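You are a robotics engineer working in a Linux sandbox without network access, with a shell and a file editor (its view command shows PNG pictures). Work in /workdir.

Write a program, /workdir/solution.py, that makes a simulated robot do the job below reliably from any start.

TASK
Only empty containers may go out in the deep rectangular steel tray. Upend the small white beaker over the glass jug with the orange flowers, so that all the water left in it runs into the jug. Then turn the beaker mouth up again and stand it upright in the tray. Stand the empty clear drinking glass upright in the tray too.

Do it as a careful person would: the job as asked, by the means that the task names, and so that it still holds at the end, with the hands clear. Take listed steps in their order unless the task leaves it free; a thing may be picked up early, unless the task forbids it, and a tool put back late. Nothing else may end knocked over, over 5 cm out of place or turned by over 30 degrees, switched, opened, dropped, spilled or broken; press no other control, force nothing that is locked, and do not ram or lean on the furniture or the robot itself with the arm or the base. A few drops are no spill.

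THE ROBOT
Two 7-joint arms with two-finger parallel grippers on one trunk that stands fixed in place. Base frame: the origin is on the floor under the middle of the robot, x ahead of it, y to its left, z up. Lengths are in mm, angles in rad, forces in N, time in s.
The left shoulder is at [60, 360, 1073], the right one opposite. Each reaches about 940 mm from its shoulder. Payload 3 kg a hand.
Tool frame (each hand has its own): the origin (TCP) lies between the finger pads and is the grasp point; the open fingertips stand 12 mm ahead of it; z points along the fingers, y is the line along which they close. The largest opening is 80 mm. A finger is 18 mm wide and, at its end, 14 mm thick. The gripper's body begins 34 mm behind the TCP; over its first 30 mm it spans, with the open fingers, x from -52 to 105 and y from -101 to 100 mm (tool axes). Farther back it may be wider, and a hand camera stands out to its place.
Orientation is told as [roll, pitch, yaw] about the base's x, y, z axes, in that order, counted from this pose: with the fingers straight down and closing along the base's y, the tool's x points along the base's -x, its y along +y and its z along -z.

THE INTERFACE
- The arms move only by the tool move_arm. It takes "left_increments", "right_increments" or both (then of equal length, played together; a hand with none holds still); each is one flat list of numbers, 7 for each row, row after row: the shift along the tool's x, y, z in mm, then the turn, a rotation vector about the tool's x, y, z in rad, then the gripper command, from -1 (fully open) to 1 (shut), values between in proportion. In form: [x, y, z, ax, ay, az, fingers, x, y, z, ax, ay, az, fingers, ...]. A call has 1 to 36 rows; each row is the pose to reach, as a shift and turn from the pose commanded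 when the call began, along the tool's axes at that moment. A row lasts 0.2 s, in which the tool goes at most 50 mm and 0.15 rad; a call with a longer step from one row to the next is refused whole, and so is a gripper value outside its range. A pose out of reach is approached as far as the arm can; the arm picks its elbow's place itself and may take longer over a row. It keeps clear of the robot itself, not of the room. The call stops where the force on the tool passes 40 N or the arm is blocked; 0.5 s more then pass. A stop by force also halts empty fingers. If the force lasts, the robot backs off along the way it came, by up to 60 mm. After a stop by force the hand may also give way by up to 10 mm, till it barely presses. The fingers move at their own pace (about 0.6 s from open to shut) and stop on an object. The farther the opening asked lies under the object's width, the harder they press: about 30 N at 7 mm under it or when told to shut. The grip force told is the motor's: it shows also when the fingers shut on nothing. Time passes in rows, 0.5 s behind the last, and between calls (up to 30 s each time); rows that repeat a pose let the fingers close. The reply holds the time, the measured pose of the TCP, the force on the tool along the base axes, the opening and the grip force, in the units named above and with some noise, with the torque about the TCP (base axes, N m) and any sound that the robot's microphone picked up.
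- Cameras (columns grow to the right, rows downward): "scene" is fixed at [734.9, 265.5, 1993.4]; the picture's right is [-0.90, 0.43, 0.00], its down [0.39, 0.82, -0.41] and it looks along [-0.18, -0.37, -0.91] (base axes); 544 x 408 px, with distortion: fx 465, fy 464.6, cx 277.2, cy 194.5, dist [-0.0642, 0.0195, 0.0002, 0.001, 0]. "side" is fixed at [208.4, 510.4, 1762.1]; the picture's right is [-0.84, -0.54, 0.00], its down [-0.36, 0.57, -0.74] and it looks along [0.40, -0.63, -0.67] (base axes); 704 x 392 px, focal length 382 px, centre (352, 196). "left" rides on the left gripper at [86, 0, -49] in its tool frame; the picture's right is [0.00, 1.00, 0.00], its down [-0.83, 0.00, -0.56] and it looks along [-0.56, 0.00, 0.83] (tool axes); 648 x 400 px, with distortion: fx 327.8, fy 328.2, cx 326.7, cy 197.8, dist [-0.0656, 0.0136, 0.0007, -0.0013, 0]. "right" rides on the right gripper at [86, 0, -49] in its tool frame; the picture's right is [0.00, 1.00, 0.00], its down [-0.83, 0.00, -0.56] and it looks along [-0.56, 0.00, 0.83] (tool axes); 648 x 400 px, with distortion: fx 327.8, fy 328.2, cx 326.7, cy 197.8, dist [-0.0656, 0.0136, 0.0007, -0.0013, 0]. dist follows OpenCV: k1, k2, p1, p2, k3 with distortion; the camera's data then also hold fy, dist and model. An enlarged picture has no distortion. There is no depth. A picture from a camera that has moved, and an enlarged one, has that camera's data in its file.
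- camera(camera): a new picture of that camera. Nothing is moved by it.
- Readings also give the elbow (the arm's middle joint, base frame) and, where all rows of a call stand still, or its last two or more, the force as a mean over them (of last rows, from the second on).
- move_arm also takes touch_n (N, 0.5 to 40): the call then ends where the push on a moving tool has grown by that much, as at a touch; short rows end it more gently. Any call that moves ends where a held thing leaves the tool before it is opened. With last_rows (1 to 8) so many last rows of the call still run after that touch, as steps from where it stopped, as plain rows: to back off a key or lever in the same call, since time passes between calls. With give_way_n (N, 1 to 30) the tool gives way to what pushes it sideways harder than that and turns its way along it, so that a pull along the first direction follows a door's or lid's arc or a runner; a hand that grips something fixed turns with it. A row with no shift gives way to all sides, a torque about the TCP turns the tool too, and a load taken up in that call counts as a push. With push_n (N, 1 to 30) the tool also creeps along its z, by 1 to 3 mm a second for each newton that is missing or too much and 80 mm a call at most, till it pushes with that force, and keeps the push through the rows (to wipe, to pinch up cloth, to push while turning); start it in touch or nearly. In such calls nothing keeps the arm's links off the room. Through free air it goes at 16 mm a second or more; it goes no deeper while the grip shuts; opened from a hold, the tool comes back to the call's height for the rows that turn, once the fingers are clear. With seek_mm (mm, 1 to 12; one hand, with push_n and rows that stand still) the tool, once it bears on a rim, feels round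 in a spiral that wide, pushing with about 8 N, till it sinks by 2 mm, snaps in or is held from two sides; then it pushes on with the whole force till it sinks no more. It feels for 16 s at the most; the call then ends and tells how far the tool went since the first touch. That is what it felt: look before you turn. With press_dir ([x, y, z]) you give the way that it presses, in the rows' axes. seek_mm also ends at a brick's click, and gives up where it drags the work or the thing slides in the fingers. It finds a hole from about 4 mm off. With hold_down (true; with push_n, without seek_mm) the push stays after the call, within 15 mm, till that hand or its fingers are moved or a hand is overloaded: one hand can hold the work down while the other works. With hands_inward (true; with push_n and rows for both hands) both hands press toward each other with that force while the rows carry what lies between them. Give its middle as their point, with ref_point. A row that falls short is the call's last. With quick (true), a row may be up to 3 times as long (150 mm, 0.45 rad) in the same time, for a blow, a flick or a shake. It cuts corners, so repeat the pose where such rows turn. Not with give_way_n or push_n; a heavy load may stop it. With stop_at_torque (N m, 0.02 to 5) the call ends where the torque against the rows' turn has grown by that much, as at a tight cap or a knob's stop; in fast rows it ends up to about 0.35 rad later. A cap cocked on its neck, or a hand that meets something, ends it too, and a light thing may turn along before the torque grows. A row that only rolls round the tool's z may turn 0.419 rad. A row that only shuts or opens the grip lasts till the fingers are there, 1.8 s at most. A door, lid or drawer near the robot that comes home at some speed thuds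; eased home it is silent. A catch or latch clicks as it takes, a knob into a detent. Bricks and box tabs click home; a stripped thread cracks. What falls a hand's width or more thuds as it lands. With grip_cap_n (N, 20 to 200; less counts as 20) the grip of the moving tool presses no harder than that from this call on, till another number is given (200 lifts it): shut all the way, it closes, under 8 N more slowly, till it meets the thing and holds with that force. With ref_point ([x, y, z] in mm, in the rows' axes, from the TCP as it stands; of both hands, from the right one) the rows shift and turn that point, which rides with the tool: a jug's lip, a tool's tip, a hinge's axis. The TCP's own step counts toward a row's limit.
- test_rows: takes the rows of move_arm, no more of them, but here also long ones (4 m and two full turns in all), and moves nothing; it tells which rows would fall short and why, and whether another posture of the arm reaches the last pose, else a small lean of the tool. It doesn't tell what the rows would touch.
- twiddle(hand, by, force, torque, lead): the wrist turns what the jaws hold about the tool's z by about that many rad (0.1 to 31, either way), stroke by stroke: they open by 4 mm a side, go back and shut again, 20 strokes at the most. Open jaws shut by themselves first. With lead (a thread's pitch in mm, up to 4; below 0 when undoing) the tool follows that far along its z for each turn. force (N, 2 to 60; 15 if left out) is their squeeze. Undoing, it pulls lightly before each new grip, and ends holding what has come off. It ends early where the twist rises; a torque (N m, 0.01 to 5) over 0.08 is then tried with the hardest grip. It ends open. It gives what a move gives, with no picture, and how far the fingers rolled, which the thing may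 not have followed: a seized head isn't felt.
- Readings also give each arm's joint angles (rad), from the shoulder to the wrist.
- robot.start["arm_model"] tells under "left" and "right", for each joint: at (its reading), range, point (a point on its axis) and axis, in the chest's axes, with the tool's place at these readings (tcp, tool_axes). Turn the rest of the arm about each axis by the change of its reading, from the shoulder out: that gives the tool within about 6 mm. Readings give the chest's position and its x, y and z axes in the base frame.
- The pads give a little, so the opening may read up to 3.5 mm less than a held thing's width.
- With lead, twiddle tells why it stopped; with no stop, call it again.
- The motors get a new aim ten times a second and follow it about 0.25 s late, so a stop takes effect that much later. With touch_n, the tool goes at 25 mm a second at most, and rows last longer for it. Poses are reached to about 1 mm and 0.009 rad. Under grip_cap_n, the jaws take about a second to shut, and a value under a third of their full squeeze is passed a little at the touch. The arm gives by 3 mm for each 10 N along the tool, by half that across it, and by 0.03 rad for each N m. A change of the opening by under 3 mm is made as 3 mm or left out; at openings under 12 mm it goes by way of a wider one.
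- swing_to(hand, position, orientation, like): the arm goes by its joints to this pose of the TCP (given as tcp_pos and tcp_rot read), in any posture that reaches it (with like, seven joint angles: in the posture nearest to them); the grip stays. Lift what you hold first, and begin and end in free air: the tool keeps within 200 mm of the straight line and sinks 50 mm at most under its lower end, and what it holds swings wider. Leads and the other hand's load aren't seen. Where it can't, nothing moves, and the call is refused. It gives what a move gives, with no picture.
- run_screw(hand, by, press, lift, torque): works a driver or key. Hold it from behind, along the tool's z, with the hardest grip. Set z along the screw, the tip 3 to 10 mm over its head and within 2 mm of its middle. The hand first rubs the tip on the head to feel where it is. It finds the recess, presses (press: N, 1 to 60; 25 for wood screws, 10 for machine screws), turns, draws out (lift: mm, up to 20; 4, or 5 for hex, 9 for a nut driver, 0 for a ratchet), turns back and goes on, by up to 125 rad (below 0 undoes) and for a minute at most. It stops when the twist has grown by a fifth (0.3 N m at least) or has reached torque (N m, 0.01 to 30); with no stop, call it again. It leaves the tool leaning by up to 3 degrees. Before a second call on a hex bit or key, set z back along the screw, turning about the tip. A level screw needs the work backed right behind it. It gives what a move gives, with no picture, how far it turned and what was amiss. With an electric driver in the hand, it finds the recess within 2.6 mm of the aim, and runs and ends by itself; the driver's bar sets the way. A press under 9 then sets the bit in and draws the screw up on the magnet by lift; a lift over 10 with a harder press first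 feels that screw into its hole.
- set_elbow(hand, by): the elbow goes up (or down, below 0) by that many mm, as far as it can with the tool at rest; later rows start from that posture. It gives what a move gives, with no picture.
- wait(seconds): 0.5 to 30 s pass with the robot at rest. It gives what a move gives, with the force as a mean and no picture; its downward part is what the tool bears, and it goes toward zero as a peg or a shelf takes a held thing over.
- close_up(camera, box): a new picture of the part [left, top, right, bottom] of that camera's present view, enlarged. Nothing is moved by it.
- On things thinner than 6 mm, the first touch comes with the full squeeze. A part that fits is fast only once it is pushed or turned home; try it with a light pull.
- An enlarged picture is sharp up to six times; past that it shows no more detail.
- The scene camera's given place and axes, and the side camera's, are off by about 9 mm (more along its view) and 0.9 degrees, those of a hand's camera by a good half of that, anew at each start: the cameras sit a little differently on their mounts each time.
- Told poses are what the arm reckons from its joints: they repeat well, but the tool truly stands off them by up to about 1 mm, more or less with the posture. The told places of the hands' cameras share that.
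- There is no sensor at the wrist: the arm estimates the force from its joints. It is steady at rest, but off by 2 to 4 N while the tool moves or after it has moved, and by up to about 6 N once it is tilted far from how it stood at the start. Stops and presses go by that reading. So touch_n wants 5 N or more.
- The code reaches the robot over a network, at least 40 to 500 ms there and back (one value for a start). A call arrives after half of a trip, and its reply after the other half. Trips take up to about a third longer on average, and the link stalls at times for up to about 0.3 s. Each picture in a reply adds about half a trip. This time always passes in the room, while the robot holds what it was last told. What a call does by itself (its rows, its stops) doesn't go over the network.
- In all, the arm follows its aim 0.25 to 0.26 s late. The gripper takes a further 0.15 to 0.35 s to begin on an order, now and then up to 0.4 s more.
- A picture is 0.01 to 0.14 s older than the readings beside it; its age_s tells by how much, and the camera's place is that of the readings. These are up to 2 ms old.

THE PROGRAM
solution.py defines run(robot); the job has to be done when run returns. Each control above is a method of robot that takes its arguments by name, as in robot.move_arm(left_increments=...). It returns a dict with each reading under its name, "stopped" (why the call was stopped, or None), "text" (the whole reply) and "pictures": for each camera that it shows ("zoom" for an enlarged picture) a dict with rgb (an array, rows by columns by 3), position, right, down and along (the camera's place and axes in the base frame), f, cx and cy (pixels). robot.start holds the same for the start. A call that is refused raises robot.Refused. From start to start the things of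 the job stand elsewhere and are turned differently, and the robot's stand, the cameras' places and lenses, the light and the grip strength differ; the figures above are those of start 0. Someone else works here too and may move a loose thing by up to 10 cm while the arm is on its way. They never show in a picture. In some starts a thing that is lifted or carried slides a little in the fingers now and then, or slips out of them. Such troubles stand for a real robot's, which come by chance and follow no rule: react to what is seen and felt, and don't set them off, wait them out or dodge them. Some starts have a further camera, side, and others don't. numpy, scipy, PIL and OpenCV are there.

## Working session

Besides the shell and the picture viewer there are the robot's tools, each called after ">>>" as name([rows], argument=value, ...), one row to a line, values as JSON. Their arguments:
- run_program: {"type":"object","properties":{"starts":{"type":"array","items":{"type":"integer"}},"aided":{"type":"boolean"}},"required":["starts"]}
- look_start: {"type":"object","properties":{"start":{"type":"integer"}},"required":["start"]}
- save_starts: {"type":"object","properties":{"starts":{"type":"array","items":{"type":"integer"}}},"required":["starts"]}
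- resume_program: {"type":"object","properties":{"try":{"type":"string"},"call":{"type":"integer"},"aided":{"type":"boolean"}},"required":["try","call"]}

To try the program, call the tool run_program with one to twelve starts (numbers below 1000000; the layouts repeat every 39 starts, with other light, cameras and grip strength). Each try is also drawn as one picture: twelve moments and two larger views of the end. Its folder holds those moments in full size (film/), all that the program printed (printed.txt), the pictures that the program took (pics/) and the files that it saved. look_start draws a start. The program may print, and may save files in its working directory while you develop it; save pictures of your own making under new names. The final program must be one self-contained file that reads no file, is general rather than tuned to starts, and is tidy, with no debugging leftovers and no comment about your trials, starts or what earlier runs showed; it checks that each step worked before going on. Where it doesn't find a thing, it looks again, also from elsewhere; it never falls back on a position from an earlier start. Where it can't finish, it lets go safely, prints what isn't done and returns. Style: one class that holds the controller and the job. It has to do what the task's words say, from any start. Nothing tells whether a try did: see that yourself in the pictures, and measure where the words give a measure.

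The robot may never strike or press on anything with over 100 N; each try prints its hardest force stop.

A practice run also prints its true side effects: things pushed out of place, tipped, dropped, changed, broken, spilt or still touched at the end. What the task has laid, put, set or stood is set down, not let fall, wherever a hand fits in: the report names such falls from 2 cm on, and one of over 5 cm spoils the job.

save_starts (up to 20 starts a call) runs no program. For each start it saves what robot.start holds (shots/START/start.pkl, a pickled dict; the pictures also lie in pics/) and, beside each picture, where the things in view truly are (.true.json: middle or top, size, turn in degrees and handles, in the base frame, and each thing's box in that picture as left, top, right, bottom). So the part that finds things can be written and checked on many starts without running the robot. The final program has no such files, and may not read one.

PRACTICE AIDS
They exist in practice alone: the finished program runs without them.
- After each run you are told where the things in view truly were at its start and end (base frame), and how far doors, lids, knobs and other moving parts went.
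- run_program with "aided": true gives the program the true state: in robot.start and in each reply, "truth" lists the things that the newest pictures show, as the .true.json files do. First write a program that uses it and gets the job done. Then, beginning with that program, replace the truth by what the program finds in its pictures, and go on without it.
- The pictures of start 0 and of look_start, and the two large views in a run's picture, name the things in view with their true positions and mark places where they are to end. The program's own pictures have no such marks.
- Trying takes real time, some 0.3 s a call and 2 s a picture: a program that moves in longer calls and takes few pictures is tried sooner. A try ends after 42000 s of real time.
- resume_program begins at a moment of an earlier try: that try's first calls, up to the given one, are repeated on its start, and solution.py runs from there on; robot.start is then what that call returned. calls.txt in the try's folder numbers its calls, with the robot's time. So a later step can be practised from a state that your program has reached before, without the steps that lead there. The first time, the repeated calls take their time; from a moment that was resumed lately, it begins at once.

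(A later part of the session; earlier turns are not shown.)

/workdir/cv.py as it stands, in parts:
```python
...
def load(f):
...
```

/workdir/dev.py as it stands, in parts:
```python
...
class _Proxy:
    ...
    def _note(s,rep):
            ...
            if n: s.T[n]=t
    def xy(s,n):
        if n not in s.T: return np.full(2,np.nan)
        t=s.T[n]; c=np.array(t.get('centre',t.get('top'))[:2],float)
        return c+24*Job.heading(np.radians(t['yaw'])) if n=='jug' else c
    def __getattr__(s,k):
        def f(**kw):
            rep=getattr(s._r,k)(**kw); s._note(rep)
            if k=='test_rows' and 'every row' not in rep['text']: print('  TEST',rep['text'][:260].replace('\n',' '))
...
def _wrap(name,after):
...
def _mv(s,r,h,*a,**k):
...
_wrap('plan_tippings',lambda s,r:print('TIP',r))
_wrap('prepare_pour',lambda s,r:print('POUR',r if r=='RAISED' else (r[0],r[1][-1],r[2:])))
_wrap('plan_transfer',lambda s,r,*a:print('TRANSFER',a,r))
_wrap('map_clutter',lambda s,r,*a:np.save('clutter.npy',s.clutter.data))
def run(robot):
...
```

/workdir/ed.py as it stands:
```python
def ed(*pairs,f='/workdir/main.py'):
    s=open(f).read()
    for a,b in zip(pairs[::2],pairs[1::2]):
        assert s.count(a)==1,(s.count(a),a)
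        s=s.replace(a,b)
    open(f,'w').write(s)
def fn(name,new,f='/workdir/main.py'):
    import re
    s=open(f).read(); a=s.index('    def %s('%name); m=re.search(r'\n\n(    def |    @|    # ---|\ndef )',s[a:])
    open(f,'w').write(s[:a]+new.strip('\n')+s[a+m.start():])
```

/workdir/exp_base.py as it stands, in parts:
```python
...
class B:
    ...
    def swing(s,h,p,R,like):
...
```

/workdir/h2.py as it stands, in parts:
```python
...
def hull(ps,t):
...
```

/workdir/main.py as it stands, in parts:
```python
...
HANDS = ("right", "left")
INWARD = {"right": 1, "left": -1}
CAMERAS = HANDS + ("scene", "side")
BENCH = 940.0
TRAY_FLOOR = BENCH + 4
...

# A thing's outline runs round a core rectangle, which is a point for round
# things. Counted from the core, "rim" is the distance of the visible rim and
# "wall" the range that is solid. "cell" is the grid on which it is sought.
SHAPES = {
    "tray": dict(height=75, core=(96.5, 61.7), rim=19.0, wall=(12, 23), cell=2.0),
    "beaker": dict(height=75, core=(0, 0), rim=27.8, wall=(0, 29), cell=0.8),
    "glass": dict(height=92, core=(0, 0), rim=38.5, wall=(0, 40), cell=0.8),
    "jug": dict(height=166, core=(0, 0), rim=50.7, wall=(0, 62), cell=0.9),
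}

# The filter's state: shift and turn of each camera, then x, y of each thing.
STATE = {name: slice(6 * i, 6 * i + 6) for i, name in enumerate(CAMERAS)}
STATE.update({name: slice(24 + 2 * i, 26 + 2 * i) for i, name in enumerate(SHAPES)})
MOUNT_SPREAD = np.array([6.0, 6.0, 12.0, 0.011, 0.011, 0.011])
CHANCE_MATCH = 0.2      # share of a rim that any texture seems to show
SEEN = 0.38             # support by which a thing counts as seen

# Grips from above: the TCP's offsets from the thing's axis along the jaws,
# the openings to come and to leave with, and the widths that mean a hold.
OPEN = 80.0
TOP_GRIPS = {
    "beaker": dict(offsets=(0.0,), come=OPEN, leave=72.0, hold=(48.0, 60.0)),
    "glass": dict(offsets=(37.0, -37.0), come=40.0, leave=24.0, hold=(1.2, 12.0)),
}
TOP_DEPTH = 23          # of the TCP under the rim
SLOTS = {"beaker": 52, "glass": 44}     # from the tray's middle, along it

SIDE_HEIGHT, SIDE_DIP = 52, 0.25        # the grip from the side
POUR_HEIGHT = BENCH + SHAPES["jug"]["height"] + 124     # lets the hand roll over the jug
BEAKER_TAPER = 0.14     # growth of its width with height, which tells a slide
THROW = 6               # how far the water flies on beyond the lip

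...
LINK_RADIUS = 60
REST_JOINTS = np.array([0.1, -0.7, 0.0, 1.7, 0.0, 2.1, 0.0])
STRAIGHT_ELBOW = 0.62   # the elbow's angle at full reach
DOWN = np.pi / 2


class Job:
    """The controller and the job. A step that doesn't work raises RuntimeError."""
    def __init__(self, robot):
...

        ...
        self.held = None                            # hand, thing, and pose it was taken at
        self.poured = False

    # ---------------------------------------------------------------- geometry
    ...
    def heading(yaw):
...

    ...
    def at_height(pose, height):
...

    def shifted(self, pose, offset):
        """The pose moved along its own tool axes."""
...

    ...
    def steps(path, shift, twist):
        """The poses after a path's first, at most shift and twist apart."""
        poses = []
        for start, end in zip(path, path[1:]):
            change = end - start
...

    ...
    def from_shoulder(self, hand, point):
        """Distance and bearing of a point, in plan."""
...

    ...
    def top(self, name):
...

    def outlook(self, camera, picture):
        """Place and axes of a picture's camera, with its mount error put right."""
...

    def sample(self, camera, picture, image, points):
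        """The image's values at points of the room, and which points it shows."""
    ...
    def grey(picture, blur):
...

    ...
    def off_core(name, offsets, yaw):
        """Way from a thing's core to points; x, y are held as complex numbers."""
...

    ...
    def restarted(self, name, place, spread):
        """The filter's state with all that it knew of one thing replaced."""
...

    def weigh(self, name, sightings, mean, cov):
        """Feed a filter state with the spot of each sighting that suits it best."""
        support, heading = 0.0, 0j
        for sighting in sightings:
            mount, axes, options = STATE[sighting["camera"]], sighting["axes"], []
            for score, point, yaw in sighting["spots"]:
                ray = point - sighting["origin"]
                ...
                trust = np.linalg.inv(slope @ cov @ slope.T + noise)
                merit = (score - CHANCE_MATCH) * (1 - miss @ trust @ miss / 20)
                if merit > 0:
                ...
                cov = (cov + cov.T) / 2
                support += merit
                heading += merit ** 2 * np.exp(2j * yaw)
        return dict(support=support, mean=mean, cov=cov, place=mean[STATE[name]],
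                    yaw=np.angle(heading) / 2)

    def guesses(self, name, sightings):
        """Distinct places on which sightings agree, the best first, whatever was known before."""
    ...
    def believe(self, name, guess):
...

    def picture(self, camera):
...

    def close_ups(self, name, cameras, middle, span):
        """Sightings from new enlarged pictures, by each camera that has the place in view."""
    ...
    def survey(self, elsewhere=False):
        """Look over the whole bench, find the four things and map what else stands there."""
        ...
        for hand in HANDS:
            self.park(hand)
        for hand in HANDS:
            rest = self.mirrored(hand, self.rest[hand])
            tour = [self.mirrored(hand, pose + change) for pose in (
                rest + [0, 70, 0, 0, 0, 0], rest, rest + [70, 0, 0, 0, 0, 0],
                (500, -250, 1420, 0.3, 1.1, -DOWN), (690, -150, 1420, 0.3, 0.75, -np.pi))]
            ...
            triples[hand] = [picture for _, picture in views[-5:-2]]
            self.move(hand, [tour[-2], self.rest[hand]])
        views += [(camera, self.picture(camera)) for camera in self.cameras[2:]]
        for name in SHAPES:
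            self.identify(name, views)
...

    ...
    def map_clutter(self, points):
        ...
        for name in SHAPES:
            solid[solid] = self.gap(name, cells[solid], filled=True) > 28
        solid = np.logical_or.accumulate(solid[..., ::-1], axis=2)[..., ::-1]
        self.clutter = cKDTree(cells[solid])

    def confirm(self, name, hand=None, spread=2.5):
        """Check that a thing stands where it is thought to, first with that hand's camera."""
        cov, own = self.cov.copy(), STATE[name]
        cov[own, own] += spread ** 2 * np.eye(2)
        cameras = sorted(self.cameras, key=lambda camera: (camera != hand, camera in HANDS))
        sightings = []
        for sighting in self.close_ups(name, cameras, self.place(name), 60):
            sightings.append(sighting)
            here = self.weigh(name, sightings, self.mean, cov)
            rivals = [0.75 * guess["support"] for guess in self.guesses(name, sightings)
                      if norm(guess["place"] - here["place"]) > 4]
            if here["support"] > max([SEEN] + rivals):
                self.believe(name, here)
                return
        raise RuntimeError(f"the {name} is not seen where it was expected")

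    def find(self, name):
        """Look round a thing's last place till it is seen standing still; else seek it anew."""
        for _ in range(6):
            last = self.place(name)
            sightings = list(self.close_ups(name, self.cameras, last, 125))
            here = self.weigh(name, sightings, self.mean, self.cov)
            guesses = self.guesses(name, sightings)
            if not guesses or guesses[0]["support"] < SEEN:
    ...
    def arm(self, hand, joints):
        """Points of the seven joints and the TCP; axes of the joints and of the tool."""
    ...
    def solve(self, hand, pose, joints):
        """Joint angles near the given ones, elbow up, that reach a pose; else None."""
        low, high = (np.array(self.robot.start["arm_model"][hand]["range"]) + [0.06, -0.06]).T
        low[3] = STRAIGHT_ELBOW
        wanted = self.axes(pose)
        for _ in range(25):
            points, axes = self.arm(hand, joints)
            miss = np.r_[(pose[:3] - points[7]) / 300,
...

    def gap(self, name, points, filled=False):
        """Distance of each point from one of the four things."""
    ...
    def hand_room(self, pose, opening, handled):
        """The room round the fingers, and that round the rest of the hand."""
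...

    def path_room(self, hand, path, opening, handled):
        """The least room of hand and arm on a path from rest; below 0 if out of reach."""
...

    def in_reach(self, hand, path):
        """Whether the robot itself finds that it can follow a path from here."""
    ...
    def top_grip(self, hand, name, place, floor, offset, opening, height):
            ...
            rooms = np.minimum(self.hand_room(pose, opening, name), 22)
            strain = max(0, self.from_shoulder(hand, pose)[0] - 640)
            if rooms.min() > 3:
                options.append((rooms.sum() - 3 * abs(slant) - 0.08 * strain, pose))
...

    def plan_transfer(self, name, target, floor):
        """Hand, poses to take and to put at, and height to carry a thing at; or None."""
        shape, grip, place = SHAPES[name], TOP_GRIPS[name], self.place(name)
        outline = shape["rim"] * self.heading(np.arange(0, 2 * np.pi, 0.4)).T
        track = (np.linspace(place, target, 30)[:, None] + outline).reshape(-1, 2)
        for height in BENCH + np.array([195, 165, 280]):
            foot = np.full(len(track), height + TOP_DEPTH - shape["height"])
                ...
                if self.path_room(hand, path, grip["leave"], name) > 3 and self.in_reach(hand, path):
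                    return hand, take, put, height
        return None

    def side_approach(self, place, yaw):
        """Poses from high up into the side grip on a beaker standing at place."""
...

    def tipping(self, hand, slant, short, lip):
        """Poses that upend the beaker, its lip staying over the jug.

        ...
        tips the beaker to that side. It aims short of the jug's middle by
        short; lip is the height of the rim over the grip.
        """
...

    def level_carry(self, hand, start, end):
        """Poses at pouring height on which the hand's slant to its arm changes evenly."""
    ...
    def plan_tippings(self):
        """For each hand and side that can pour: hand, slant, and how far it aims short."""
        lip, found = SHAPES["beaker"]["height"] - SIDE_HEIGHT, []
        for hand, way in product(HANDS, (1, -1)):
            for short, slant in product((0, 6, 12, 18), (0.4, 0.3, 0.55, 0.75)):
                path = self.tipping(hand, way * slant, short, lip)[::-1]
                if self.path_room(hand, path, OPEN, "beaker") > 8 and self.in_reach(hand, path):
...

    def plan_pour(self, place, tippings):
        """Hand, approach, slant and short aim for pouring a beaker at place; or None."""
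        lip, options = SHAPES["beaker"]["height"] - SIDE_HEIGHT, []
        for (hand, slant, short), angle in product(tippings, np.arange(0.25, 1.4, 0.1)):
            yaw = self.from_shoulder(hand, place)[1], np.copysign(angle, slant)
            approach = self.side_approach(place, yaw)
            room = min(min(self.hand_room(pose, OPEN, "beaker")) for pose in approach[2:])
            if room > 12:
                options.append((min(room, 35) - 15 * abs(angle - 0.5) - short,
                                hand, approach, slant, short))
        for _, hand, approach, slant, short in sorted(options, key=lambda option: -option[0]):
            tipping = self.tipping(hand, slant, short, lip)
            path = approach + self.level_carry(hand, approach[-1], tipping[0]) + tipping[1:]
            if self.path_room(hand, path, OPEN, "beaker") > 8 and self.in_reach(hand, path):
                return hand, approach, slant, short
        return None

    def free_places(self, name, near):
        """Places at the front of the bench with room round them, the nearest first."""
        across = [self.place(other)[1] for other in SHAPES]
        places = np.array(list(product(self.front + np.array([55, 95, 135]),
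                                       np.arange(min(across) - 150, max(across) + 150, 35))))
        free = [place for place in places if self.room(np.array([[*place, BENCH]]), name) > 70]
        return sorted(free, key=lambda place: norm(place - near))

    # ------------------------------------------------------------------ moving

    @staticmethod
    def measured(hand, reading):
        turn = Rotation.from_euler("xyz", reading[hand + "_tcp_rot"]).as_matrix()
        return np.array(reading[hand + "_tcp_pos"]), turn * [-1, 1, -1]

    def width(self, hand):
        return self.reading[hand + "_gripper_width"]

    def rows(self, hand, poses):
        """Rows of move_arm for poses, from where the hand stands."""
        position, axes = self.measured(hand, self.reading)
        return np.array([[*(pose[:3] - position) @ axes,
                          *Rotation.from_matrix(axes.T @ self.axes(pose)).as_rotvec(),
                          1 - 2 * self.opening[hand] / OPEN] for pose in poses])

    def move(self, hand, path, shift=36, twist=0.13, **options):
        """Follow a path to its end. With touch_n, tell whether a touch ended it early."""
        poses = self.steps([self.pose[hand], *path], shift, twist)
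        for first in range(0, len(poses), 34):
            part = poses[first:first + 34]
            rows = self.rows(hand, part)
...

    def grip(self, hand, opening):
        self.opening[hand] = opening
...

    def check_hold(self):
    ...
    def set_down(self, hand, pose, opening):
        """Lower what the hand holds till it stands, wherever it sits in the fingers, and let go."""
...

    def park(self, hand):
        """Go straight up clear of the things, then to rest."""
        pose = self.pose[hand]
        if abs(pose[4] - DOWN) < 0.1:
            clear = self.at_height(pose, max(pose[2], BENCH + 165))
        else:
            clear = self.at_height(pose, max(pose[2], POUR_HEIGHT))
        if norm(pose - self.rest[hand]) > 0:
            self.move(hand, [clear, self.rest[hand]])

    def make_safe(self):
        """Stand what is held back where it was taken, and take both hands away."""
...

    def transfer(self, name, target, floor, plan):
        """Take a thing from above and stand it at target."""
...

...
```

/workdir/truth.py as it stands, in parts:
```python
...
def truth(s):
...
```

View /workdir/v/a.png

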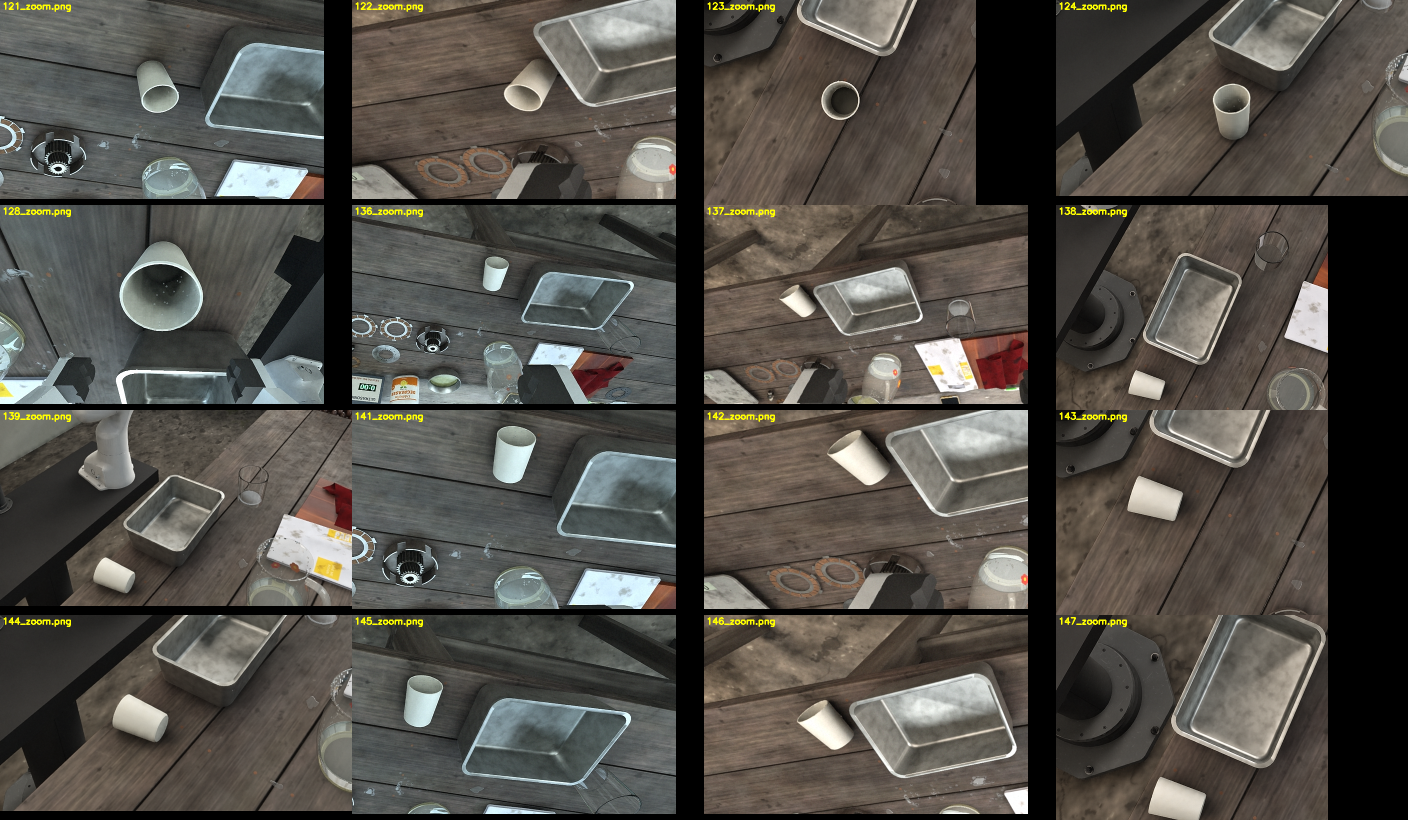

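```bash
cd /workdir && cat > e1.py <<'E'
from ed import ed,fn
s=open('main.py').read()
a=s.index("# A thing's outline runs"); b=s.index("# Grips from above")
s=s[:a]+'''# A thing's outline runs round a core rectangle, which is a point for round
# things. Counted from the core, "rim" is the distance of the visible rim and
# "wall" the range that is solid.
THINGS = ("tray", "beaker", "glass", "jug")
FALLEN = "fallen beaker"
SHAPES = {
    "tray": dict(height=75, core=(96.5, 61.7), rim=19.0, wall=(12, 23)),
    "beaker": dict(height=75, core=(0, 0), rim=27.8, wall=(0, 29)),
    "glass": dict(height=92, core=(0, 0), rim=38.5, wall=(0, 40)),
    "jug": dict(height=166, core=(0, 0), rim=50.7, wall=(0, 62)),
    FALLEN: dict(height=26, core=(37.5, 0), rim=29.0, foot=23.0),
}

# How a thing is sought: the grid, the range of turns, and the shares of its
# outline that edges follow by chance and in a clear view.
SEARCH = {
    "tray": dict(cell=2.0, turns=np.pi, match=(0.3, 0.9)),
    "beaker": dict(cell=0.8, turns=0, match=(0.5, 0.95)),
    "glass": dict(cell=0.8, turns=0, match=(0.3, 0.8)),
    "jug": dict(cell=0.9, turns=0, match=(0.2, 0.7)),
    FALLEN: dict(cell=1.2, turns=2 * np.pi, match=(0.4, 0.85)),
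}
SEEN = 0.55             # clear views' worth by which a thing counts as seen

# The filter's state: shift and turn of each camera, then x, y of each thing.
STATE = {name: slice(6 * i, 6 * i + 6) for i, name in enumerate(CAMERAS)}
STATE.update({name: slice(24 + 2 * i, 26 + 2 * i) for i, name in enumerate(THINGS)})
STATE[FALLEN] = STATE["beaker"]
MOUNT_SPREAD = np.array([6.0, 6.0, 12.0, 0.011, 0.011, 0.011])

'''+s[b:]
s=s.replace('for name in SHAPES','for name in THINGS').replace('for other in SHAPES','for other in THINGS')
open('main.py','w').write(s)
ed('''TOP_DEPTH = 23 ''','''TOP_GRIPS[FALLEN] = TOP_GRIPS["beaker"]
TOP_DEPTH = 23 ''',
'SLOTS = {"beaker": 52, "glass": 44}     # from the tray\'s middle, along it','SLOTS = {"beaker": (52, 66), "glass": (44, 58)}     # from the tray\'s middle, along it')

fn('sight','''
    def off_outline(self, name, offsets, yaw, ray):
        """Distance and direction from a thing's outline, seen along ray, to points."""
        shape = SHAPES[name]
        if name != FALLEN:
            way = self.off_core(name, offsets, yaw)
            return abs(way) - shape["rim"], np.angle(way)
        angles = np.linspace(0, 2 * np.pi, 90, endpoint=False)
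        normals = self.heading(yaw + angles)
        along = shape["core"][0] * np.cos(angles)
        across = np.hypot(np.sin(angles), ray[:2] @ normals / ray[2])
        bounds = np.maximum(shape["rim"] * across + along, shape["foot"] * across - along)
        beyond = np.dstack([offsets.real, offsets.imag]) @ normals - bounds
        return beyond.max(-1), yaw + angles[beyond.argmax(-1)]

    def sight(self, name, camera, picture, middle, span):
        """Spots near middle where the picture's edges run along the thing's outline."""
        (cell, turns, (chance, clear)), level = SEARCH[name].values(), self.top(name)
        extent = SHAPES[name]["rim"] + np.hypot(*SHAPES[name]["core"]) + 5 * cell
        xs, ys = (np.arange(m - s - extent, m + s + extent, cell) for m, s in zip(middle, span))
        origin, axes = self.outlook(camera, picture)
        ray = [*middle, level] - origin
        blur = max(0.3, 0.5 * cell * picture["f"] / norm(ray))
        grid = np.stack(np.broadcast_arrays(xs[:, None], ys, level), -1)
        plan, shown = self.sample(camera, picture, self.grey(picture, blur), grid)

        # Edge directions as double angles: bright and dark rims match alike.
        gx, gy = cv2.Scharr(plan, -1, 0, 1) / 32, cv2.Scharr(plan, -1, 1, 0) / 32
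        power, cos2, sin2 = (cv2.GaussianBlur(part, (0, 0), 0.7) for part in
                             (gx * gx + gy * gy, gx * gx - gy * gy, 2 * gx * gy))
        weight = shown / (power + 1e-4 * cell)
        cos2, sin2 = cos2 * weight, sin2 * weight

        steps = cell * np.arange(-int(extent / cell), int(extent / cell) + 1)
        match, yaws = np.zeros_like(plan), np.zeros_like(plan)
        for yaw in np.linspace(0, turns, 1 + int(19 * turns), endpoint=False):
            distance, direction = self.off_outline(name, steps[:, None] + 1j * steps, yaw, ray)
            line = np.exp(-0.25 * (distance / cell) ** 2)
            kernel = line / line.sum() * np.exp(2j * direction)
            score = (cv2.filter2D(cos2, -1, np.float32(kernel.real))
                     + cv2.filter2D(sin2, -1, np.float32(kernel.imag)))
            yaws[score > match] = yaw
            match = np.maximum(match, score)

        peaks = (match > chance) & (match == cv2.dilate(match, np.ones((11, 11))))
        peaks &= (abs(grid[..., :2] - middle) <= span).all(-1)
        best = np.argsort(-match[peaks])[:20]
        worth = np.interp(match[peaks][best], (chance, clear), (0, 1))
        spots = list(zip(worth, grid[peaks][best], yaws[peaks][best]))
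        return dict(camera=camera, origin=origin, axes=axes, spots=spots)
''')
ed('''        support, heading = 0.0, 0j
''','''        support, heading, folds = 0.0, 0j, 1 if name == FALLEN else 2
''','for score, point, yaw in','for worth, point, yaw in','(score - CHANCE_MATCH) *','worth *',
'np.exp(2j * yaw)','np.exp(1j * folds * yaw)','np.angle(heading) / 2','np.angle(heading) / folds',
'rest + [0, 70, 0, 0, 0, 0], rest,','rest - [0, 70, 0, 0, 0, 0], rest,',
'            self.move(hand, [tour[-2], self.rest[hand]])\n','            self.park(hand)\n',
'''            solid[solid] = self.gap(name, cells[solid], filled=True) > 28
''','''            halo = np.where(cells[solid][:, 2] > self.top(name) - 25, 50, 28)
            solid[solid] = self.gap(name, cells[solid], filled=True) > halo
        clumps, _ = ndimage.label(solid, np.ones((3, 3, 3)))
        solid &= np.bincount(clumps.ravel())[clumps] > 7
''')
fn('confirm','''
    def confirm(self, name, hand=None, spread=2.5):
        """Check that a thing stands where it is thought to, first with that hand's camera.

        With no hand looking at it, the arm may hide it; then it is enough
        that it is not seen elsewhere.
        """
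        cov, own = self.cov.copy(), STATE[name]
        cov[own, own] += spread ** 2 * np.eye(2)
        cameras = sorted(self.cameras, key=lambda camera: (camera != hand, camera in HANDS))
        sightings, elsewhere = [], False
        for sighting in self.close_ups(name, cameras, self.place(name), 60 if hand else 110):
            sightings.append(sighting)
            here = self.weigh(name, sightings, self.mean, cov)
            rival = max((0.75 * guess["support"] for guess in self.guesses(name, sightings)
                         if norm(guess["place"] - here["place"]) > 4), default=0)
            if here["support"] > max(SEEN, rival):
                self.believe(name, here)
                return
            elsewhere = rival > max(SEEN / 2, here["support"])
        if hand or elsewhere:
            raise RuntimeError(f"the {name} is not seen where it was expected")
''')
fn('find','''
    def find(self, name, span=125):
        """Look round a thing's last place; tell whether it is seen there, at rest."""
        for _ in range(8):
            sightings = list(self.close_ups(name, self.cameras, self.place(name), span))
            here = self.weigh(name, sightings, self.mean, self.cov)
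            best = (self.guesses(name, sightings) + [here])[0]
            if here["support"] > max(SEEN, 0.7 * best["support"]):
                self.believe(name, here)
                return True
            if best["support"] < 2 * SEEN:
                break
            self.believe(name, best)
        return False
''')
ed('''        low[3] = STRAIGHT_ELBOW
''','''        low[3] = STRAIGHT_ELBOW
        if pose[4] >= DOWN:
            high[3] = np.pi     # from above, the arm comes nearer by swinging its elbow out
''')
fn('path_room','''
    def postures(self, hand, path):
        """Poses along a path from rest, each with its joint angles; empty if out of reach."""
        joints, found = REST_JOINTS, []
        for pose in self.steps([self.rest[hand], *path], 60, 0.35):
            joints = self.solve(hand, pose, joints)
            if joints is None:
                return []
            found.append((pose, joints))
        return found

    def path_room(self, hand, path, opening, handled):
        """The least room of hand and arm on a path from rest; below 0 if out of reach."""
        rooms = []
        for pose, joints in self.postures(hand, path):
            points, axes = self.arm(hand, joints)
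            links = np.vstack([np.linspace(points[3], points[5], 6), points[6],
                               points[5] + 65 * axes[5], points[5] - 65 * axes[5]])
            rooms.append(min(self.room(links, handled), links[:, 2].min() - BENCH) - LINK_RADIUS)
            rooms.extend(self.hand_room(pose, opening, handled))
        return min(rooms, default=-1)
''')
ed('''            strain = max(0, self.from_shoulder(hand, pose)[0] - 640)
''','''            reach = self.from_shoulder(hand, pose)[0]
            strain = max(0, reach - 640, 4 * (280 - reach))
''',
'''    def plan_transfer(self, name, target, floor):
        """Hand, poses to take and to put at, and height to carry a thing at; or None."""
        shape, grip, place = SHAPES[name], TOP_GRIPS[name], self.place(name)
''','''    def plan_transfer(self, name, place, target, floor):
        """The arguments of transfer for a thing standing at place; or None."""
        shape, grip = SHAPES[name], TOP_GRIPS[name]
''','[195, 165, 280]','[165, 195, 280]','return hand, take, put, height','return hand, name, take, put, height, target, floor')
fn('side_approach','''
    def side_grips(self, hand, place, way):
        """Ways into a side grip on a beaker at place, the hand slanting that way to its arm.

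        Each is a merit and the poses from high up down to the grip.
        """
        reach, bearing = self.from_shoulder(hand, place)
        for slant in np.arange(0.25, 1.4, 0.1):
            pose = np.r_[place, BENCH + SIDE_HEIGHT - 1, bearing + way * slant, SIDE_DIP, way * np.pi]
            grip, before = self.shifted(pose, (0, 0, -4)), self.shifted(pose, (0, 0, -64))
            high = self.at_height(before, POUR_HEIGHT + 20) * [1, 1, 1, 1, 1, 0.75]
            room = min(self.hand_room(before, OPEN, "beaker") + self.hand_room(grip, OPEN, "beaker"))
            if room > 12:
                merit = min(room, 35) - 15 * abs(slant - 0.5) - 0.05 * max(0, reach - 650)
                yield merit, [high, self.at_height(before, grip[2] + 95), before, grip]
''')
fn('plan_pour','''
    def plan_pour(self, place, tippings):
        """Hand, approach, slant and short aim for pouring a beaker at place; or None."""
        options = [(merit - short, hand, approach, slant, short) for hand, slant, short in tippings
                   for merit, approach in self.side_grips(hand, place, np.sign(slant))]
        for _, hand, approach, slant, short in sorted(options, key=lambda option: -option[0]):
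            tipping = self.tipping(hand, slant, short)
            path = approach + self.level_carry(hand, approach[-1], tipping[0]) + tipping[1:]
            if self.path_room(hand, path, OPEN, "beaker") > 8 and self.in_reach(hand, path):
                return hand, approach, slant, short
        return None

    def plan_stow(self, name, place):
        """The transfer of a thing at place to a free end of the tray; or None."""
        middle, along = self.place("tray"), self.heading(self.yaw["tray"])

        def stretch(end):
            return max(self.from_shoulder("right", middle + end * SLOTS["beaker"][0] * along)[0],
                       self.from_shoulder("left", middle - end * SLOTS["glass"][0] * along)[0] - 30)

        for distance, end in product(SLOTS[name], sorted((1, -1), key=stretch)):
            slot = middle + end * distance * along
            if self.room(np.array([[*slot, TRAY_FLOOR]]), name) > SHAPES[name]["wall"][1] + 8:
                if plan := self.plan_transfer(name, place, slot, TRAY_FLOOR):
                    return plan
        return None

    def plan_righting(self):
        """Hand, grip on the fallen beaker, and the approach of the side grip that it becomes."""
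        mouth = self.yaw[FALLEN]
        point = self.place(FALLEN) + (SIDE_HEIGHT - SHAPES[FALLEN]["core"][0]) * self.heading(mouth)
        options = []
        for hand, yaw, lean, spin in product(HANDS, (mouth - np.pi, mouth + np.pi), (0.18, 0.0),
                                             np.linspace(-0.28, 0.28, 5)):
            aside = np.arctan2(spin, lean)
            pose = np.r_[point, self.top(FALLEN) + 1, yaw + aside, DOWN + np.hypot(spin, lean), aside]
            grip = self.shifted(pose, (0, 0, -5))
            reach, bearing = self.from_shoulder(hand, point)
            merit = min(15, *self.hand_room(grip, OPEN, "beaker")) + 30 * lean - 10 * abs(spin)
            options.append((merit - abs(yaw - bearing) - 0.01 * reach, hand, grip))
        for _, hand, grip in sorted(options, key=lambda option: -option[0]):
            path = [self.shifted(grip, (0, 0, -150)), grip]
            if self.path_room(hand, path, OPEN, "beaker") > 1 and self.in_reach(hand, path):
                for place, way in product(self.free_places("beaker"), (INWARD[hand], -INWARD[hand])):
                    for _, approach in sorted(self.side_grips(hand, place, way),
                                              key=lambda option: -option[0])[:2]:
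                        if self.path_room(hand, approach, OPEN, "beaker") > 8:
                            return hand, grip, approach
        raise RuntimeError("no hand can pick up the fallen beaker")
''')
ed('def tipping(self, hand, slant, short, lip):','def tipping(self, hand, slant, short, slid=0.0):',
'short; lip is the height of the rim over the grip.','short; slid is how far the beaker has sunk in the fingers.',
'''        poses = []
        for tilt in''','''        lip, poses = SHAPES["beaker"]["height"] - SIDE_HEIGHT - slid, []
        for tilt in''',
'''        lip, found = SHAPES["beaker"]["height"] - SIDE_HEIGHT, []
''','''        found = []
''','self.tipping(hand, way * slant, short, lip)','self.tipping(hand, way * slant, short)',
'def free_places(self, name, near):','def free_places(self, name):','norm(place - near)','norm(place - self.place(name))')
fn('rows','''
    def rows(self, hand, poses):
        """Rows of move_arm for poses, from where the hand stands; turns may pass half a turn."""
        position, axes = self.measured(hand, self.reading)
        rows, turn = [], np.zeros(3)
        for pose in poses:
            short = Rotation.from_matrix(axes.T @ self.axes(pose)).as_rotvec()
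            long = short * (1 - 2 * np.pi / max(norm(short), 1))
            turn = long if norm(short) > 1 and norm(long - turn) < norm(short - turn) else short
            rows.append([*(pose[:3] - position) @ axes, *turn, 1 - 2 * self.opening[hand] / OPEN])
        return np.array(rows)
''')
ed('''    def grip(self, hand, opening):''','''    def swing(self, hand, pose):
        """Go by the joints to a pose in free air, into the posture that the plans count on."""
        angles = Rotation.from_matrix(self.axes(pose) * [-1, 1, -1]).as_euler("xyz")
        joints = self.postures(hand, [pose])[-1][1]
        try:
            self.reading = self.robot.swing_to(hand=hand, position=pose[:3].tolist(),
                                               orientation=angles.tolist(), like=joints.tolist())
        except self.robot.Refused:
            self.move(hand, [pose])
        if self.reading["stopped"]:
            position, axes = self.measured(hand, self.reading)
            self.pose[hand] = np.r_[position, Rotation.from_matrix(axes).as_euler("ZYZ") - [0, DOWN, 0]]
            raise RuntimeError(f"the {hand} arm stopped: {self.reading['stopped']}")
        self.pose[hand] = pose
        self.check_hold()

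    def grip(self, hand, opening):''')
fn('take','''
    def take(self, hand, name, stations, grip):
        """Grip a thing, after a look at it from each station on the way."""
        planned, change = self.place(name), np.zeros(6)
        for station in stations:
            self.move(hand, [station + change], shift=25)
            self.confirm(name, hand)
            change[:2] = self.place(name) - planned
        self.move(hand, [self.shifted(grip + change, (0, 0, -46))], shift=20)
        if self.move(hand, [grip + change], shift=5, touch_n=10):
            raise RuntimeError(f"the hand met something on its way to the {name}")
        self.grip(hand, 0)
        self.held = hand, name, grip + change
        self.check_hold()
''')
fn('park','''
    def park(self, hand):
        """Go straight up clear of the things, then to rest."""
        pose, rest = self.pose[hand], self.rest[hand]
        if pose[2] < POUR_HEIGHT and pose[4] > 1:
            self.move(hand, [self.at_height(pose, max(pose[2], BENCH + 165)), rest])
        elif pose[2] < POUR_HEIGHT:
            self.move(hand, [self.at_height(pose, POUR_HEIGHT)])
        if pose is not rest:
            self.swing(hand, rest)
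''')
s=open('main.py').read()
a=s.index("    def transfer(self")
s=s[:a]+'''    def transfer(self, hand, name, take, put, height, target, floor):
        """Take a thing from above, stand it at target and see it standing there."""
        self.opening[hand] = TOP_GRIPS[name]["come"]
        self.move(hand, [self.at_height(take, height)])
        self.take(hand, name, [self.shifted(take, (-20, 0, -TOP_DEPTH - 48))], take)
        self.move(hand, [self.at_height(self.pose[hand], height)], shift=20)
        self.move(hand, [self.at_height(put, height)], shift=28)
        if floor == TRAY_FLOOR:
            self.confirm("tray")
        self.set_down(hand, put, TOP_GRIPS[name]["leave"])
        self.floor[name] = floor
        self.mean, self.cov = self.restarted(name, target, 5)
        self.move(hand, [self.at_height(self.pose[hand], height)], shift=20)
        self.confirm(name, hand)
        self.opening[hand] = OPEN
        self.park(hand)

    def stand_beaker(self, hand, grip, approach):
        """Stand the beaker down from a side grip, back away and see it standing."""
        self.set_down(hand, grip, OPEN)
        self.floor["beaker"] = BENCH
        self.mean, self.cov = self.restarted("beaker", self.shifted(grip, (0, 0, 4))[:2], 5)
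        before = self.shifted(self.pose[hand], (0, 0, -60))
        self.move(hand, [before, self.at_height(before, approach[1][2])], shift=20)
        self.confirm("beaker", hand)
        self.move(hand, approach[:1])
        self.park(hand)

    def right_beaker(self):
        """Pick the fallen beaker up and stand it on a free place."""
        hand, grip, approach = self.plan_righting()
        self.move(hand, [self.shifted(grip, (0, 0, -150))])
        self.take(hand, FALLEN, [self.shifted(grip, (0, 0, -110))], grip)
        self.move(hand, [self.shifted(self.pose[hand], (0, 0, -150))], shift=20)
        self.park(hand)
        self.swing(hand, approach[0])
        self.move(hand, [approach[1], self.at_height(approach[-1], approach[1][2])], shift=25)
        self.held = hand, "beaker", approach[-1]
        self.stand_beaker(hand, approach[-1], approach)

    def look_round(self):
        """See where the things stand now, and right the beaker if it has fallen over."""
        lost = [name for name in THINGS if not self.find(name)]
        if "beaker" in lost and self.find(FALLEN, span=200):
            self.spilt = self.spilt or not self.poured
            self.right_beaker()
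            lost.remove("beaker")
        if lost:
            self.survey(elsewhere=True)

    def prepare(self, name, plan_from):
        """The plan for a thing's next step; if its place allows none, stand it elsewhere first."""
        if plan := plan_from(self.place(name)):
            return plan
        for place in self.free_places(name):
            if plan_from(place) and (move := self.plan_transfer(name, self.place(name), place, BENCH)):
                self.transfer(*move)
                if plan := plan_from(self.place(name)):
                    return plan
        self.clutter = None
        raise RuntimeError(f"no hand has a free way with the {name}")

    def pour(self):
        """Upend the beaker over the jug, turn it back and stand it down."""
        if self.poured:
            return
        tippings = self.plan_tippings()
        hand, approach, slant, short = self.prepare(
            "beaker", lambda place: self.plan_pour(place, tippings))
        self.swing(hand, approach[0])
        self.take(hand, "beaker", approach[1:3], approach[3])
        grip, first_width = self.pose[hand], self.width(hand)
        carry = self.level_carry(hand, grip, self.tipping(hand, slant, short)[0])
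        self.move(hand, carry, shift=28)
        if abs(self.reading[hand + "_joint angles"][2]) > ELBOW_SWING:
            self.reading = self.robot.set_elbow(hand=hand, by=100)
        self.confirm("jug")

        slid = np.clip((self.width(hand) - first_width) / BEAKER_TAPER, -15, 15)
        tipping = self.tipping(hand, slant, short, slid)
        self.move(hand, tipping[:2], twist=0.1)
        self.move(hand, tipping[2:6], twist=0.05)
        self.move(hand, tipping[6:] + 6 * tipping[-1:], twist=0.1)
        self.poured = True
        self.move(hand, tipping[-2::-1] + carry[::-1])
        self.stand_beaker(hand, grip, approach)

    def stow(self, *names):
        """Stand those of the things in the tray that are not in it yet."""
        for name in names:
            offset = (self.place(name) - self.place("tray")) @ [1, 1j]
            if abs(self.off_core("tray", offset, self.yaw["tray"])) > 1:
                self.transfer(*self.prepare(name, lambda place: self.plan_stow(name, place)))

    def attempt(self, step):
        """Do a step after a fresh look; on a trouble, let go safely and begin it anew."""
        for count in range(ATTEMPTS + 1):
            try:
                self.make_safe()
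                if count == ATTEMPTS:
                    break
                if self.clutter is None:
                    self.survey(elsewhere=count % 2 == 1)
                else:
                    self.look_round()
                step()
                return True
            except (RuntimeError, self.robot.Refused) as trouble:
                print(f"Trouble: {trouble}.")
        return False

    def run(self):
        steps = {"emptying the beaker into the jug": self.pour,
                 "standing the beaker in the tray": lambda: self.stow("beaker"),
                 "standing the glass in the tray": lambda: self.stow("beaker", "glass"),
                 "seeing both upright in the tray": lambda: self.stow("beaker", "glass")}
        undone = list(steps)
        while undone and self.attempt(steps[undone[0]]):
            undone.pop(0)
        if self.spilt:
            undone.insert(0, "getting all the water into the jug, as the beaker fell over")
        if undone:
            print("Not done: " + "; ".join(undone) + ".")
        else:
            print("Done: the beaker is emptied and stands in the tray with the glass.")


def run(robot):
    Job(robot).run()
'''
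open('main.py','w').write(s)
ed('''        self.poured = False
''','''        self.poured = self.spilt = False
''','''DOWN = np.pi / 2
''','''ELBOW_SWING = 0.6       # turned out farther than this, the elbow hangs low
DOWN = np.pi / 2
ATTEMPTS = 5
''')
E
python3 e1.py && cat > t5.py <<'E'
exec(open('main.py').read())
from truth import truth,start
from cv import load
import time
np.set_printoptions(precision=2,suppress=True,linewidth=200)
class Fake:
    def __init__(s,n): s.start=start(n)
j=Job(Fake(23)); d='runs/010_start23/pics/'
for name in (FALLEN,'beaker'):
  for ids in ((141,142,143,144),(121,122,123,124)):
    S=[];t0=time.time()
    for c,i in zip(CAMERAS,ids):
        S.append(j.sight(name,c,load(d+'%d_zoom.png'%i),(566,-98),(200,200) if name==FALLEN else (125,125)))
        print(c,[(round(float(a),2),*b[:2].round().tolist(),int(np.degrees(y))) for a,b,y in S[-1]['spots'][:3]])
    print(name,[(round(g['support'],2),g['place'],int(np.degrees(g['yaw']))) for g in j.guesses(name,S)[:3]],time.time()-t0)
E
python3 t5.py
```

```text
right [(1.0, 495.0, -111.0, 188), (0.58, 602.0, 73.0, 266), (0.38, 512.0, 46.0, 9)]
left [(0.81, 496.0, -113.0, 194), (0.55, 601.0, 45.0, 273), (0.43, 599.0, 76.0, 273)]
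scene [(1.0, 496.0, -120.0, 192), (0.46, 482.0, -59.0, 273), (0.33, 507.0, -59.0, 264)]
side [(1.0, 515.0, -121.0, 188), (0.65, 449.0, 59.0, 273), (0.23, 428.0, -120.0, 275)]Traceback (most recent call last):
  File "/workdir/t5.py", line 15, in <module>
    print(name,[(round(g['support'],2),g['place'],int(np.degrees(g['yaw']))) for g in j.guesses(name,S)[:3]],time.time()-t0)
                                                                                      ~~~~~~~~~^^^^^^^^
  File "<string>", line 295, in guesses
  File "<string>", line 273, in weigh
KeyError: 'cell'
```

```bash
cd /workdir && python3 - <<'E'
from ed import ed
ed('SHAPES[name]["cell"]','SEARCH[name]["cell"]','match=(0.4, 0.85)','match=(0.55, 0.95)')
E
python3 t5.py
```

```text
right [(0.79, 495.0, -111.0, 188), (0.28, 602.0, 73.0, 266), (0.06, 512.0, 46.0, 9)]
left [(0.53, 496.0, -113.0, 194), (0.25, 601.0, 45.0, 273), (0.11, 599.0, 76.0, 273)]
scene [(0.89, 496.0, -120.0, 192), (0.14, 482.0, -59.0, 273)]
side [(0.86, 515.0, -121.0, 188), (0.36, 449.0, 59.0, 273)]
fallen beaker [(np.float64(2.97), array([ 497.32, -112.94]), -169), (np.float64(0.45), array([596.62,  56.59]), -91), (np.float64(0.38), array([501.69,  42.26]), -86)] 9.135028600692749
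right [(0.82, 572.0, -92.0, 33), (0.28, 602.0, 75.0, 266), (0.04, 515.0, 48.0, 182)]
left [(0.64, 572.0, -115.0, 308), (0.22, 599.0, 46.0, 273), (0.15, 599.0, 75.0, 273)]
scene [(0.04, 559.0, -48.0, 90)]
side [(0.71, 575.0, -102.0, 132), (0.36, 449.0, 60.0, 273)]
fallen beaker [(np.float64(2.04), array([568.29, -94.43]), 52), (np.float64(0.43), array([600.66,  74.31]), -91), (np.float64(0.37), array([504.46,  43.95]), -87)] 9.476147651672363
right []
left []
scene []
side []
beaker [] 0.19935917854309082
right [(1.0, 561.0, -100.0, 0)]
left [(1.0, 560.0, -100.0, 0), (0.03, 547.0, -82.0, 0)]
scene [(1.0, 563.0, -108.0, 0)]
side [(1.0, 583.0, -109.0, 0)]
beaker [(np.float64(3.86), array([ 563.34, -101.46]), 0)] 0.20867514610290527
```

```bash
cd /workdir && python3 - <<'E'
from ed import ed
ed('support, heading, folds = 0.0, 0j, 1 if name == FALLEN else 2','votes, folds = 0j, 1 if name == FALLEN else 2',
'''                support += merit
                heading += merit ** 2 * np.exp(1j * folds * yaw)
''','''                votes += merit * np.exp(1j * folds * yaw)
''','support=support','support=abs(votes)','np.angle(heading) / folds','np.angle(votes) / folds')
s=open('dev.py').read()
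a=s.index("_wrap('prepare_pour'"); b=s.index("_wrap('map_clutter'")
s=s[:a]+'''def _pl(s,r,n,*a):
    if r=='RAISED': return
    if len(r)==4: print('POUR',(r[0],r[1][-1],r[2:]))
_wrap('prepare',_pl)
_wrap('swing',lambda s,r,*a:(print('  swing',end=''),_mv(s,r,*a)))
_wrap('plan_righting',lambda s,r:print('RIGHTING',r if r=='RAISED' else (r[0],r[1],r[2][-1])))
_wrap('survey',lambda s,r,*a,**k:print('SURVEY',r))
_wrap('plan_transfer',lambda s,r,*a:print('TRANSFER',a,r and (r[0],*r[2:5])))
'''+s[b:]
s=s.replace("    def xy(s,n):\n","    def xy(s,n):\n        n=n.split()[-1]\n")
s=s.replace("rep=getattr(s._r,k)(**kw); s._note(rep)","""try: rep=getattr(s._r,k)(**kw)
            except s.Refused as e: print('  REFUSED',k,str(e)[:200]); raise
            s._note(rep)
            if k=='set_elbow': print('  ELBOW',rep[kw['hand']+'_joint angles'])""")
open('dev.py','w').write(s)
E
cat > t3.py <<'E'
import sys,time,glob,json
exec(open('main.py').read())
from truth import truth,start
np.set_printoptions(precision=2,suppress=True,linewidth=200)
class Fake:
    Refused=KeyError
    def __init__(s,n): s.start=start(n)
    def test_rows(s,**k): return {'text':'ok'}
def setup(n,move=None):
    j=Job(Fake(n)); t=truth(n)
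    for k in THINGS: j.mean[STATE[k]]=t[k]; j.yaw[k]=t['trayyaw'] if k=='tray' else 0
    for k in THINGS: j.front=min(j.front,t[k][0]-abs(j.heading(j.yaw[k]))@SHAPES[k]['core']-SHAPES[k]['rim'])
    j.clutter=cKDTree(np.array([[2000,0,0.]])); j.pose=dict(j.rest); j.log=[]
    for f in sorted(glob.glob('runs/*/clutter.npy')):
        if int(f[5:8])>12 and int(f.split('start')[1].split('/')[0])%39==n: j.clutter=cKDTree(np.load(f))
    def tr(h,name,a,b,z,target,floor):
        j.log.append('%s %s z%d r%d>%d rm %s %s%s'%(name[0],h[0],z-BENCH,j.from_shoulder(h,a)[0],j.from_shoulder(h,b)[0],int(min(j.hand_room(a,TOP_GRIPS[name]['come'],name))),int(min(j.hand_room(b,TOP_GRIPS[name]['leave'],name))),'' if floor>BENCH else ' STAGE'+str(target.round())))
        j.mean[STATE[name]]=target; j.floor[name]=floor
    j.transfer=tr
    return j
def swing_low(j,h,p):
    q0=j.postures(h,[j.rest[h]])[-1][1]; q1=j.postures(h,[p])[-1][1]; lo=[]
    for q in np.linspace(q0,q1,15):
        P,A=j.arm(h,q); lo.append((P[7]+j.hull@A[7:])[:,2].min())
    return min(lo)
def play(j):
    try:
        T=j.plan_tippings()
        h,ap,sl,sh=j.prepare('beaker',lambda p:j.plan_pour(p,T)); j.log.append('POUR %s d%.2f sl%.2f sh%d low%d'%(h[0],ap[-1][3]-j.from_shoulder(h,ap[-1])[1],sl,sh,swing_low(j,h,ap[0])))
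        j.stow('beaker','glass')
    except RuntimeError as e: j.log.append('FAIL '+str(e))
if __name__=='__main__':
  for n in range(39):
    j=setup(n); t0=time.time(); play(j); print(n,*j.log,'%.0fs'%(time.time()-t0),sep='|',flush=True)
E
python3 t3.py
cat > devres.py <<'E'

def run(robot):
    r=_Proxy(robot); r.start=dict(robot.start); r.start['pictures']={c:r.camera(camera=c)['pictures'][c] for c in CAMERAS}
    j=Job(r); j.poured=True; idf=j.identify
    def ident(n,v):
        if n=='beaker': j.mean,j.cov=j.restarted(n,r.xy(n),5); j.yaw[n]=0
        else: idf(n,v)
    j.identify=ident; j.survey(); del j.identify
    j.mean[STATE['beaker']]+=[50,30]
    j.run(); print(' '*3000)
E
cat main.py dev.py devres.py > solution.py
```

```text
0|POUR r d0.45 sl0.40 sh0 low1152|FAIL no hand has a free way with the beaker|0s
1|POUR r d0.45 sl0.40 sh0 low1152|FAIL no hand has a free way with the beaker|0s
2|POUR r d0.45 sl0.40 sh0 low1152|FAIL no hand has a free way with the beaker|1s
3|POUR r d0.45 sl0.30 sh6 low1152|FAIL no hand has a free way with the beaker|1s
4|b r z165 r537>506 rm 27 70 STAGE[ 555. -254.]|POUR l d-0.25 sl-0.40 sh0 low1152|FAIL no hand has a free way with the beaker|1s
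5|POUR r d0.45 sl0.40 sh0 low1152|FAIL no hand has a free way with the beaker|0s
6|POUR r d0.55 sl0.40 sh0 low1152|FAIL no hand has a free way with the beaker|0s
7|POUR r d1.26 sl0.40 sh0 low1152|FAIL no hand has a free way with the beaker|0s
8|POUR r d0.45 sl0.40 sh0 low1152|FAIL no hand has a free way with the beaker|1s
9|POUR r d0.45 sl0.40 sh0 low1152|FAIL no hand has a free way with the beaker|0s
10|POUR r d0.45 sl0.30 sh6 low1152|FAIL no hand has a free way with the beaker|1s
11|POUR r d0.45 sl0.40 sh0 low1152|FAIL no hand has a free way with the beaker|0s
12|POUR r d0.45 sl0.40 sh0 low1152|FAIL no hand has a free way with the beaker|1s
13|POUR r d0.76 sl0.40 sh0 low1152|FAIL no hand has a free way with the beaker|0s
14|POUR r d-0.96 sl-0.75 sh0 low1152|FAIL no hand has a free way with the beaker|0s
15|POUR r d0.45 sl0.40 sh0 low1152|FAIL no hand has a free way with the beaker|1s
16|POUR r d1.06 sl0.40 sh0 low1152|FAIL no hand has a free way with the beaker|1s
17|POUR r d0.96 sl0.30 sh0 low1152|FAIL no hand has a free way with the beaker|1s
18|POUR r d0.45 sl0.40 sh0 low1152|FAIL no hand has a free way with the beaker|1s
19|b r z165 r632>558 rm 53 112 STAGE[ 610. -259.]|POUR l d-0.25 sl-0.30 sh12 low1152|FAIL no hand has a free way with the beaker|1s
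20|POUR l d0.45 sl0.75 sh0 low1152|FAIL no hand has a free way with the beaker|0s
21|POUR r d0.55 sl0.40 sh0 low1152|FAIL no hand has a free way with the beaker|1s
22|POUR l d-0.25 sl-0.40 sh0 low1152|FAIL no hand has a free way with the beaker|1s
23|POUR r d0.95 sl0.40 sh0 low1152|FAIL no hand has a free way with the beaker|0s
24|POUR r d0.66 sl0.40 sh0 low1152|FAIL no hand has a free way with the beaker|1s
25|POUR r d0.45 sl0.40 sh0 low1152|FAIL no hand has a free way with the beaker|1s
26|POUR r d0.45 sl0.40 sh0 low1152|FAIL no hand has a free way with the beaker|0s
27|POUR r d1.16 sl0.40 sh0 low1152|FAIL no hand has a free way with the beaker|1s
28|b l z165 r750>524 rm 25 17 STAGE[561. 516.]|POUR l d-1.06 sl-0.40 sh0 low1152|FAIL no hand has a free way with the beaker|1s
29|POUR r d0.45 sl0.40 sh0 low1152|FAIL no hand has a free way with the beaker|0s
30|POUR r d0.45 sl0.40 sh0 low1152|FAIL no hand has a free way with the beaker|1s
31|POUR r d0.55 sl0.40 sh0 low1152|FAIL no hand has a free way with the beaker|0s
32|b r z165 r608>538 rm 22 111 STAGE[ 588. -253.]|POUR l d-0.25 sl-0.40 sh0 low1152|FAIL no hand has a free way with the beaker|1s
33|POUR r d0.45 sl0.40 sh0 low1152|FAIL no hand has a free way with the beaker|0s
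34|POUR r d0.45 sl0.40 sh0 low1152|FAIL no hand has a free way with the beaker|0s
35|POUR r d0.86 sl0.40 sh0 low1152|FAIL no hand has a free way with the beaker|1s
36|POUR r d1.16 sl0.40 sh0 low1152|FAIL no hand has a free way with the beaker|1s
37|POUR l d0.55 sl0.75 sh0 low1152|FAIL no hand has a free way with the beaker|1s
38|POUR r d0.35 sl0.30 sh6 low1152|FAIL no hand has a free way with the beaker|1s
```

>>> resume_program(try="010_start23", call=113, aided=true)

```text
start 23: the program ran to its end; ended at 949 s after 353 calls; force stops 0; side effects: detergent cup tipped; detergent cup was dropped, not set down; picture: runs/013_start23/film.png
truly, at the start (base frame, mm): beaker of detergent middle [690.0, -19.0, 978.0], turned 134.0 degrees; glass jug middle [837.0, 23.0, 1023.0], turned 171.0 degrees; wash tray top [517.0, 101.0, 944.0], turned 94.0 degrees; tumbler middle [621.0, 316.0, 986.0], turned 34.0 degrees
truly, at the end (base frame, mm): beaker of detergent middle [495.0, -153.0, 26.0], turned -110.0 degrees; glass jug middle [837.0, 23.0, 1023.0], turned 171.0 degrees; wash tray top [517.0, 101.0, 944.0], turned 94.0 degrees; tumbler middle [621.0, 316.0, 986.0], turned 34.0 degrees
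truly, parts that move: degreaser spray trigger turns from 0 (shut) to 20 (open) degrees: -0 at the start, -0 to -0 on the way, -0 at the end
```

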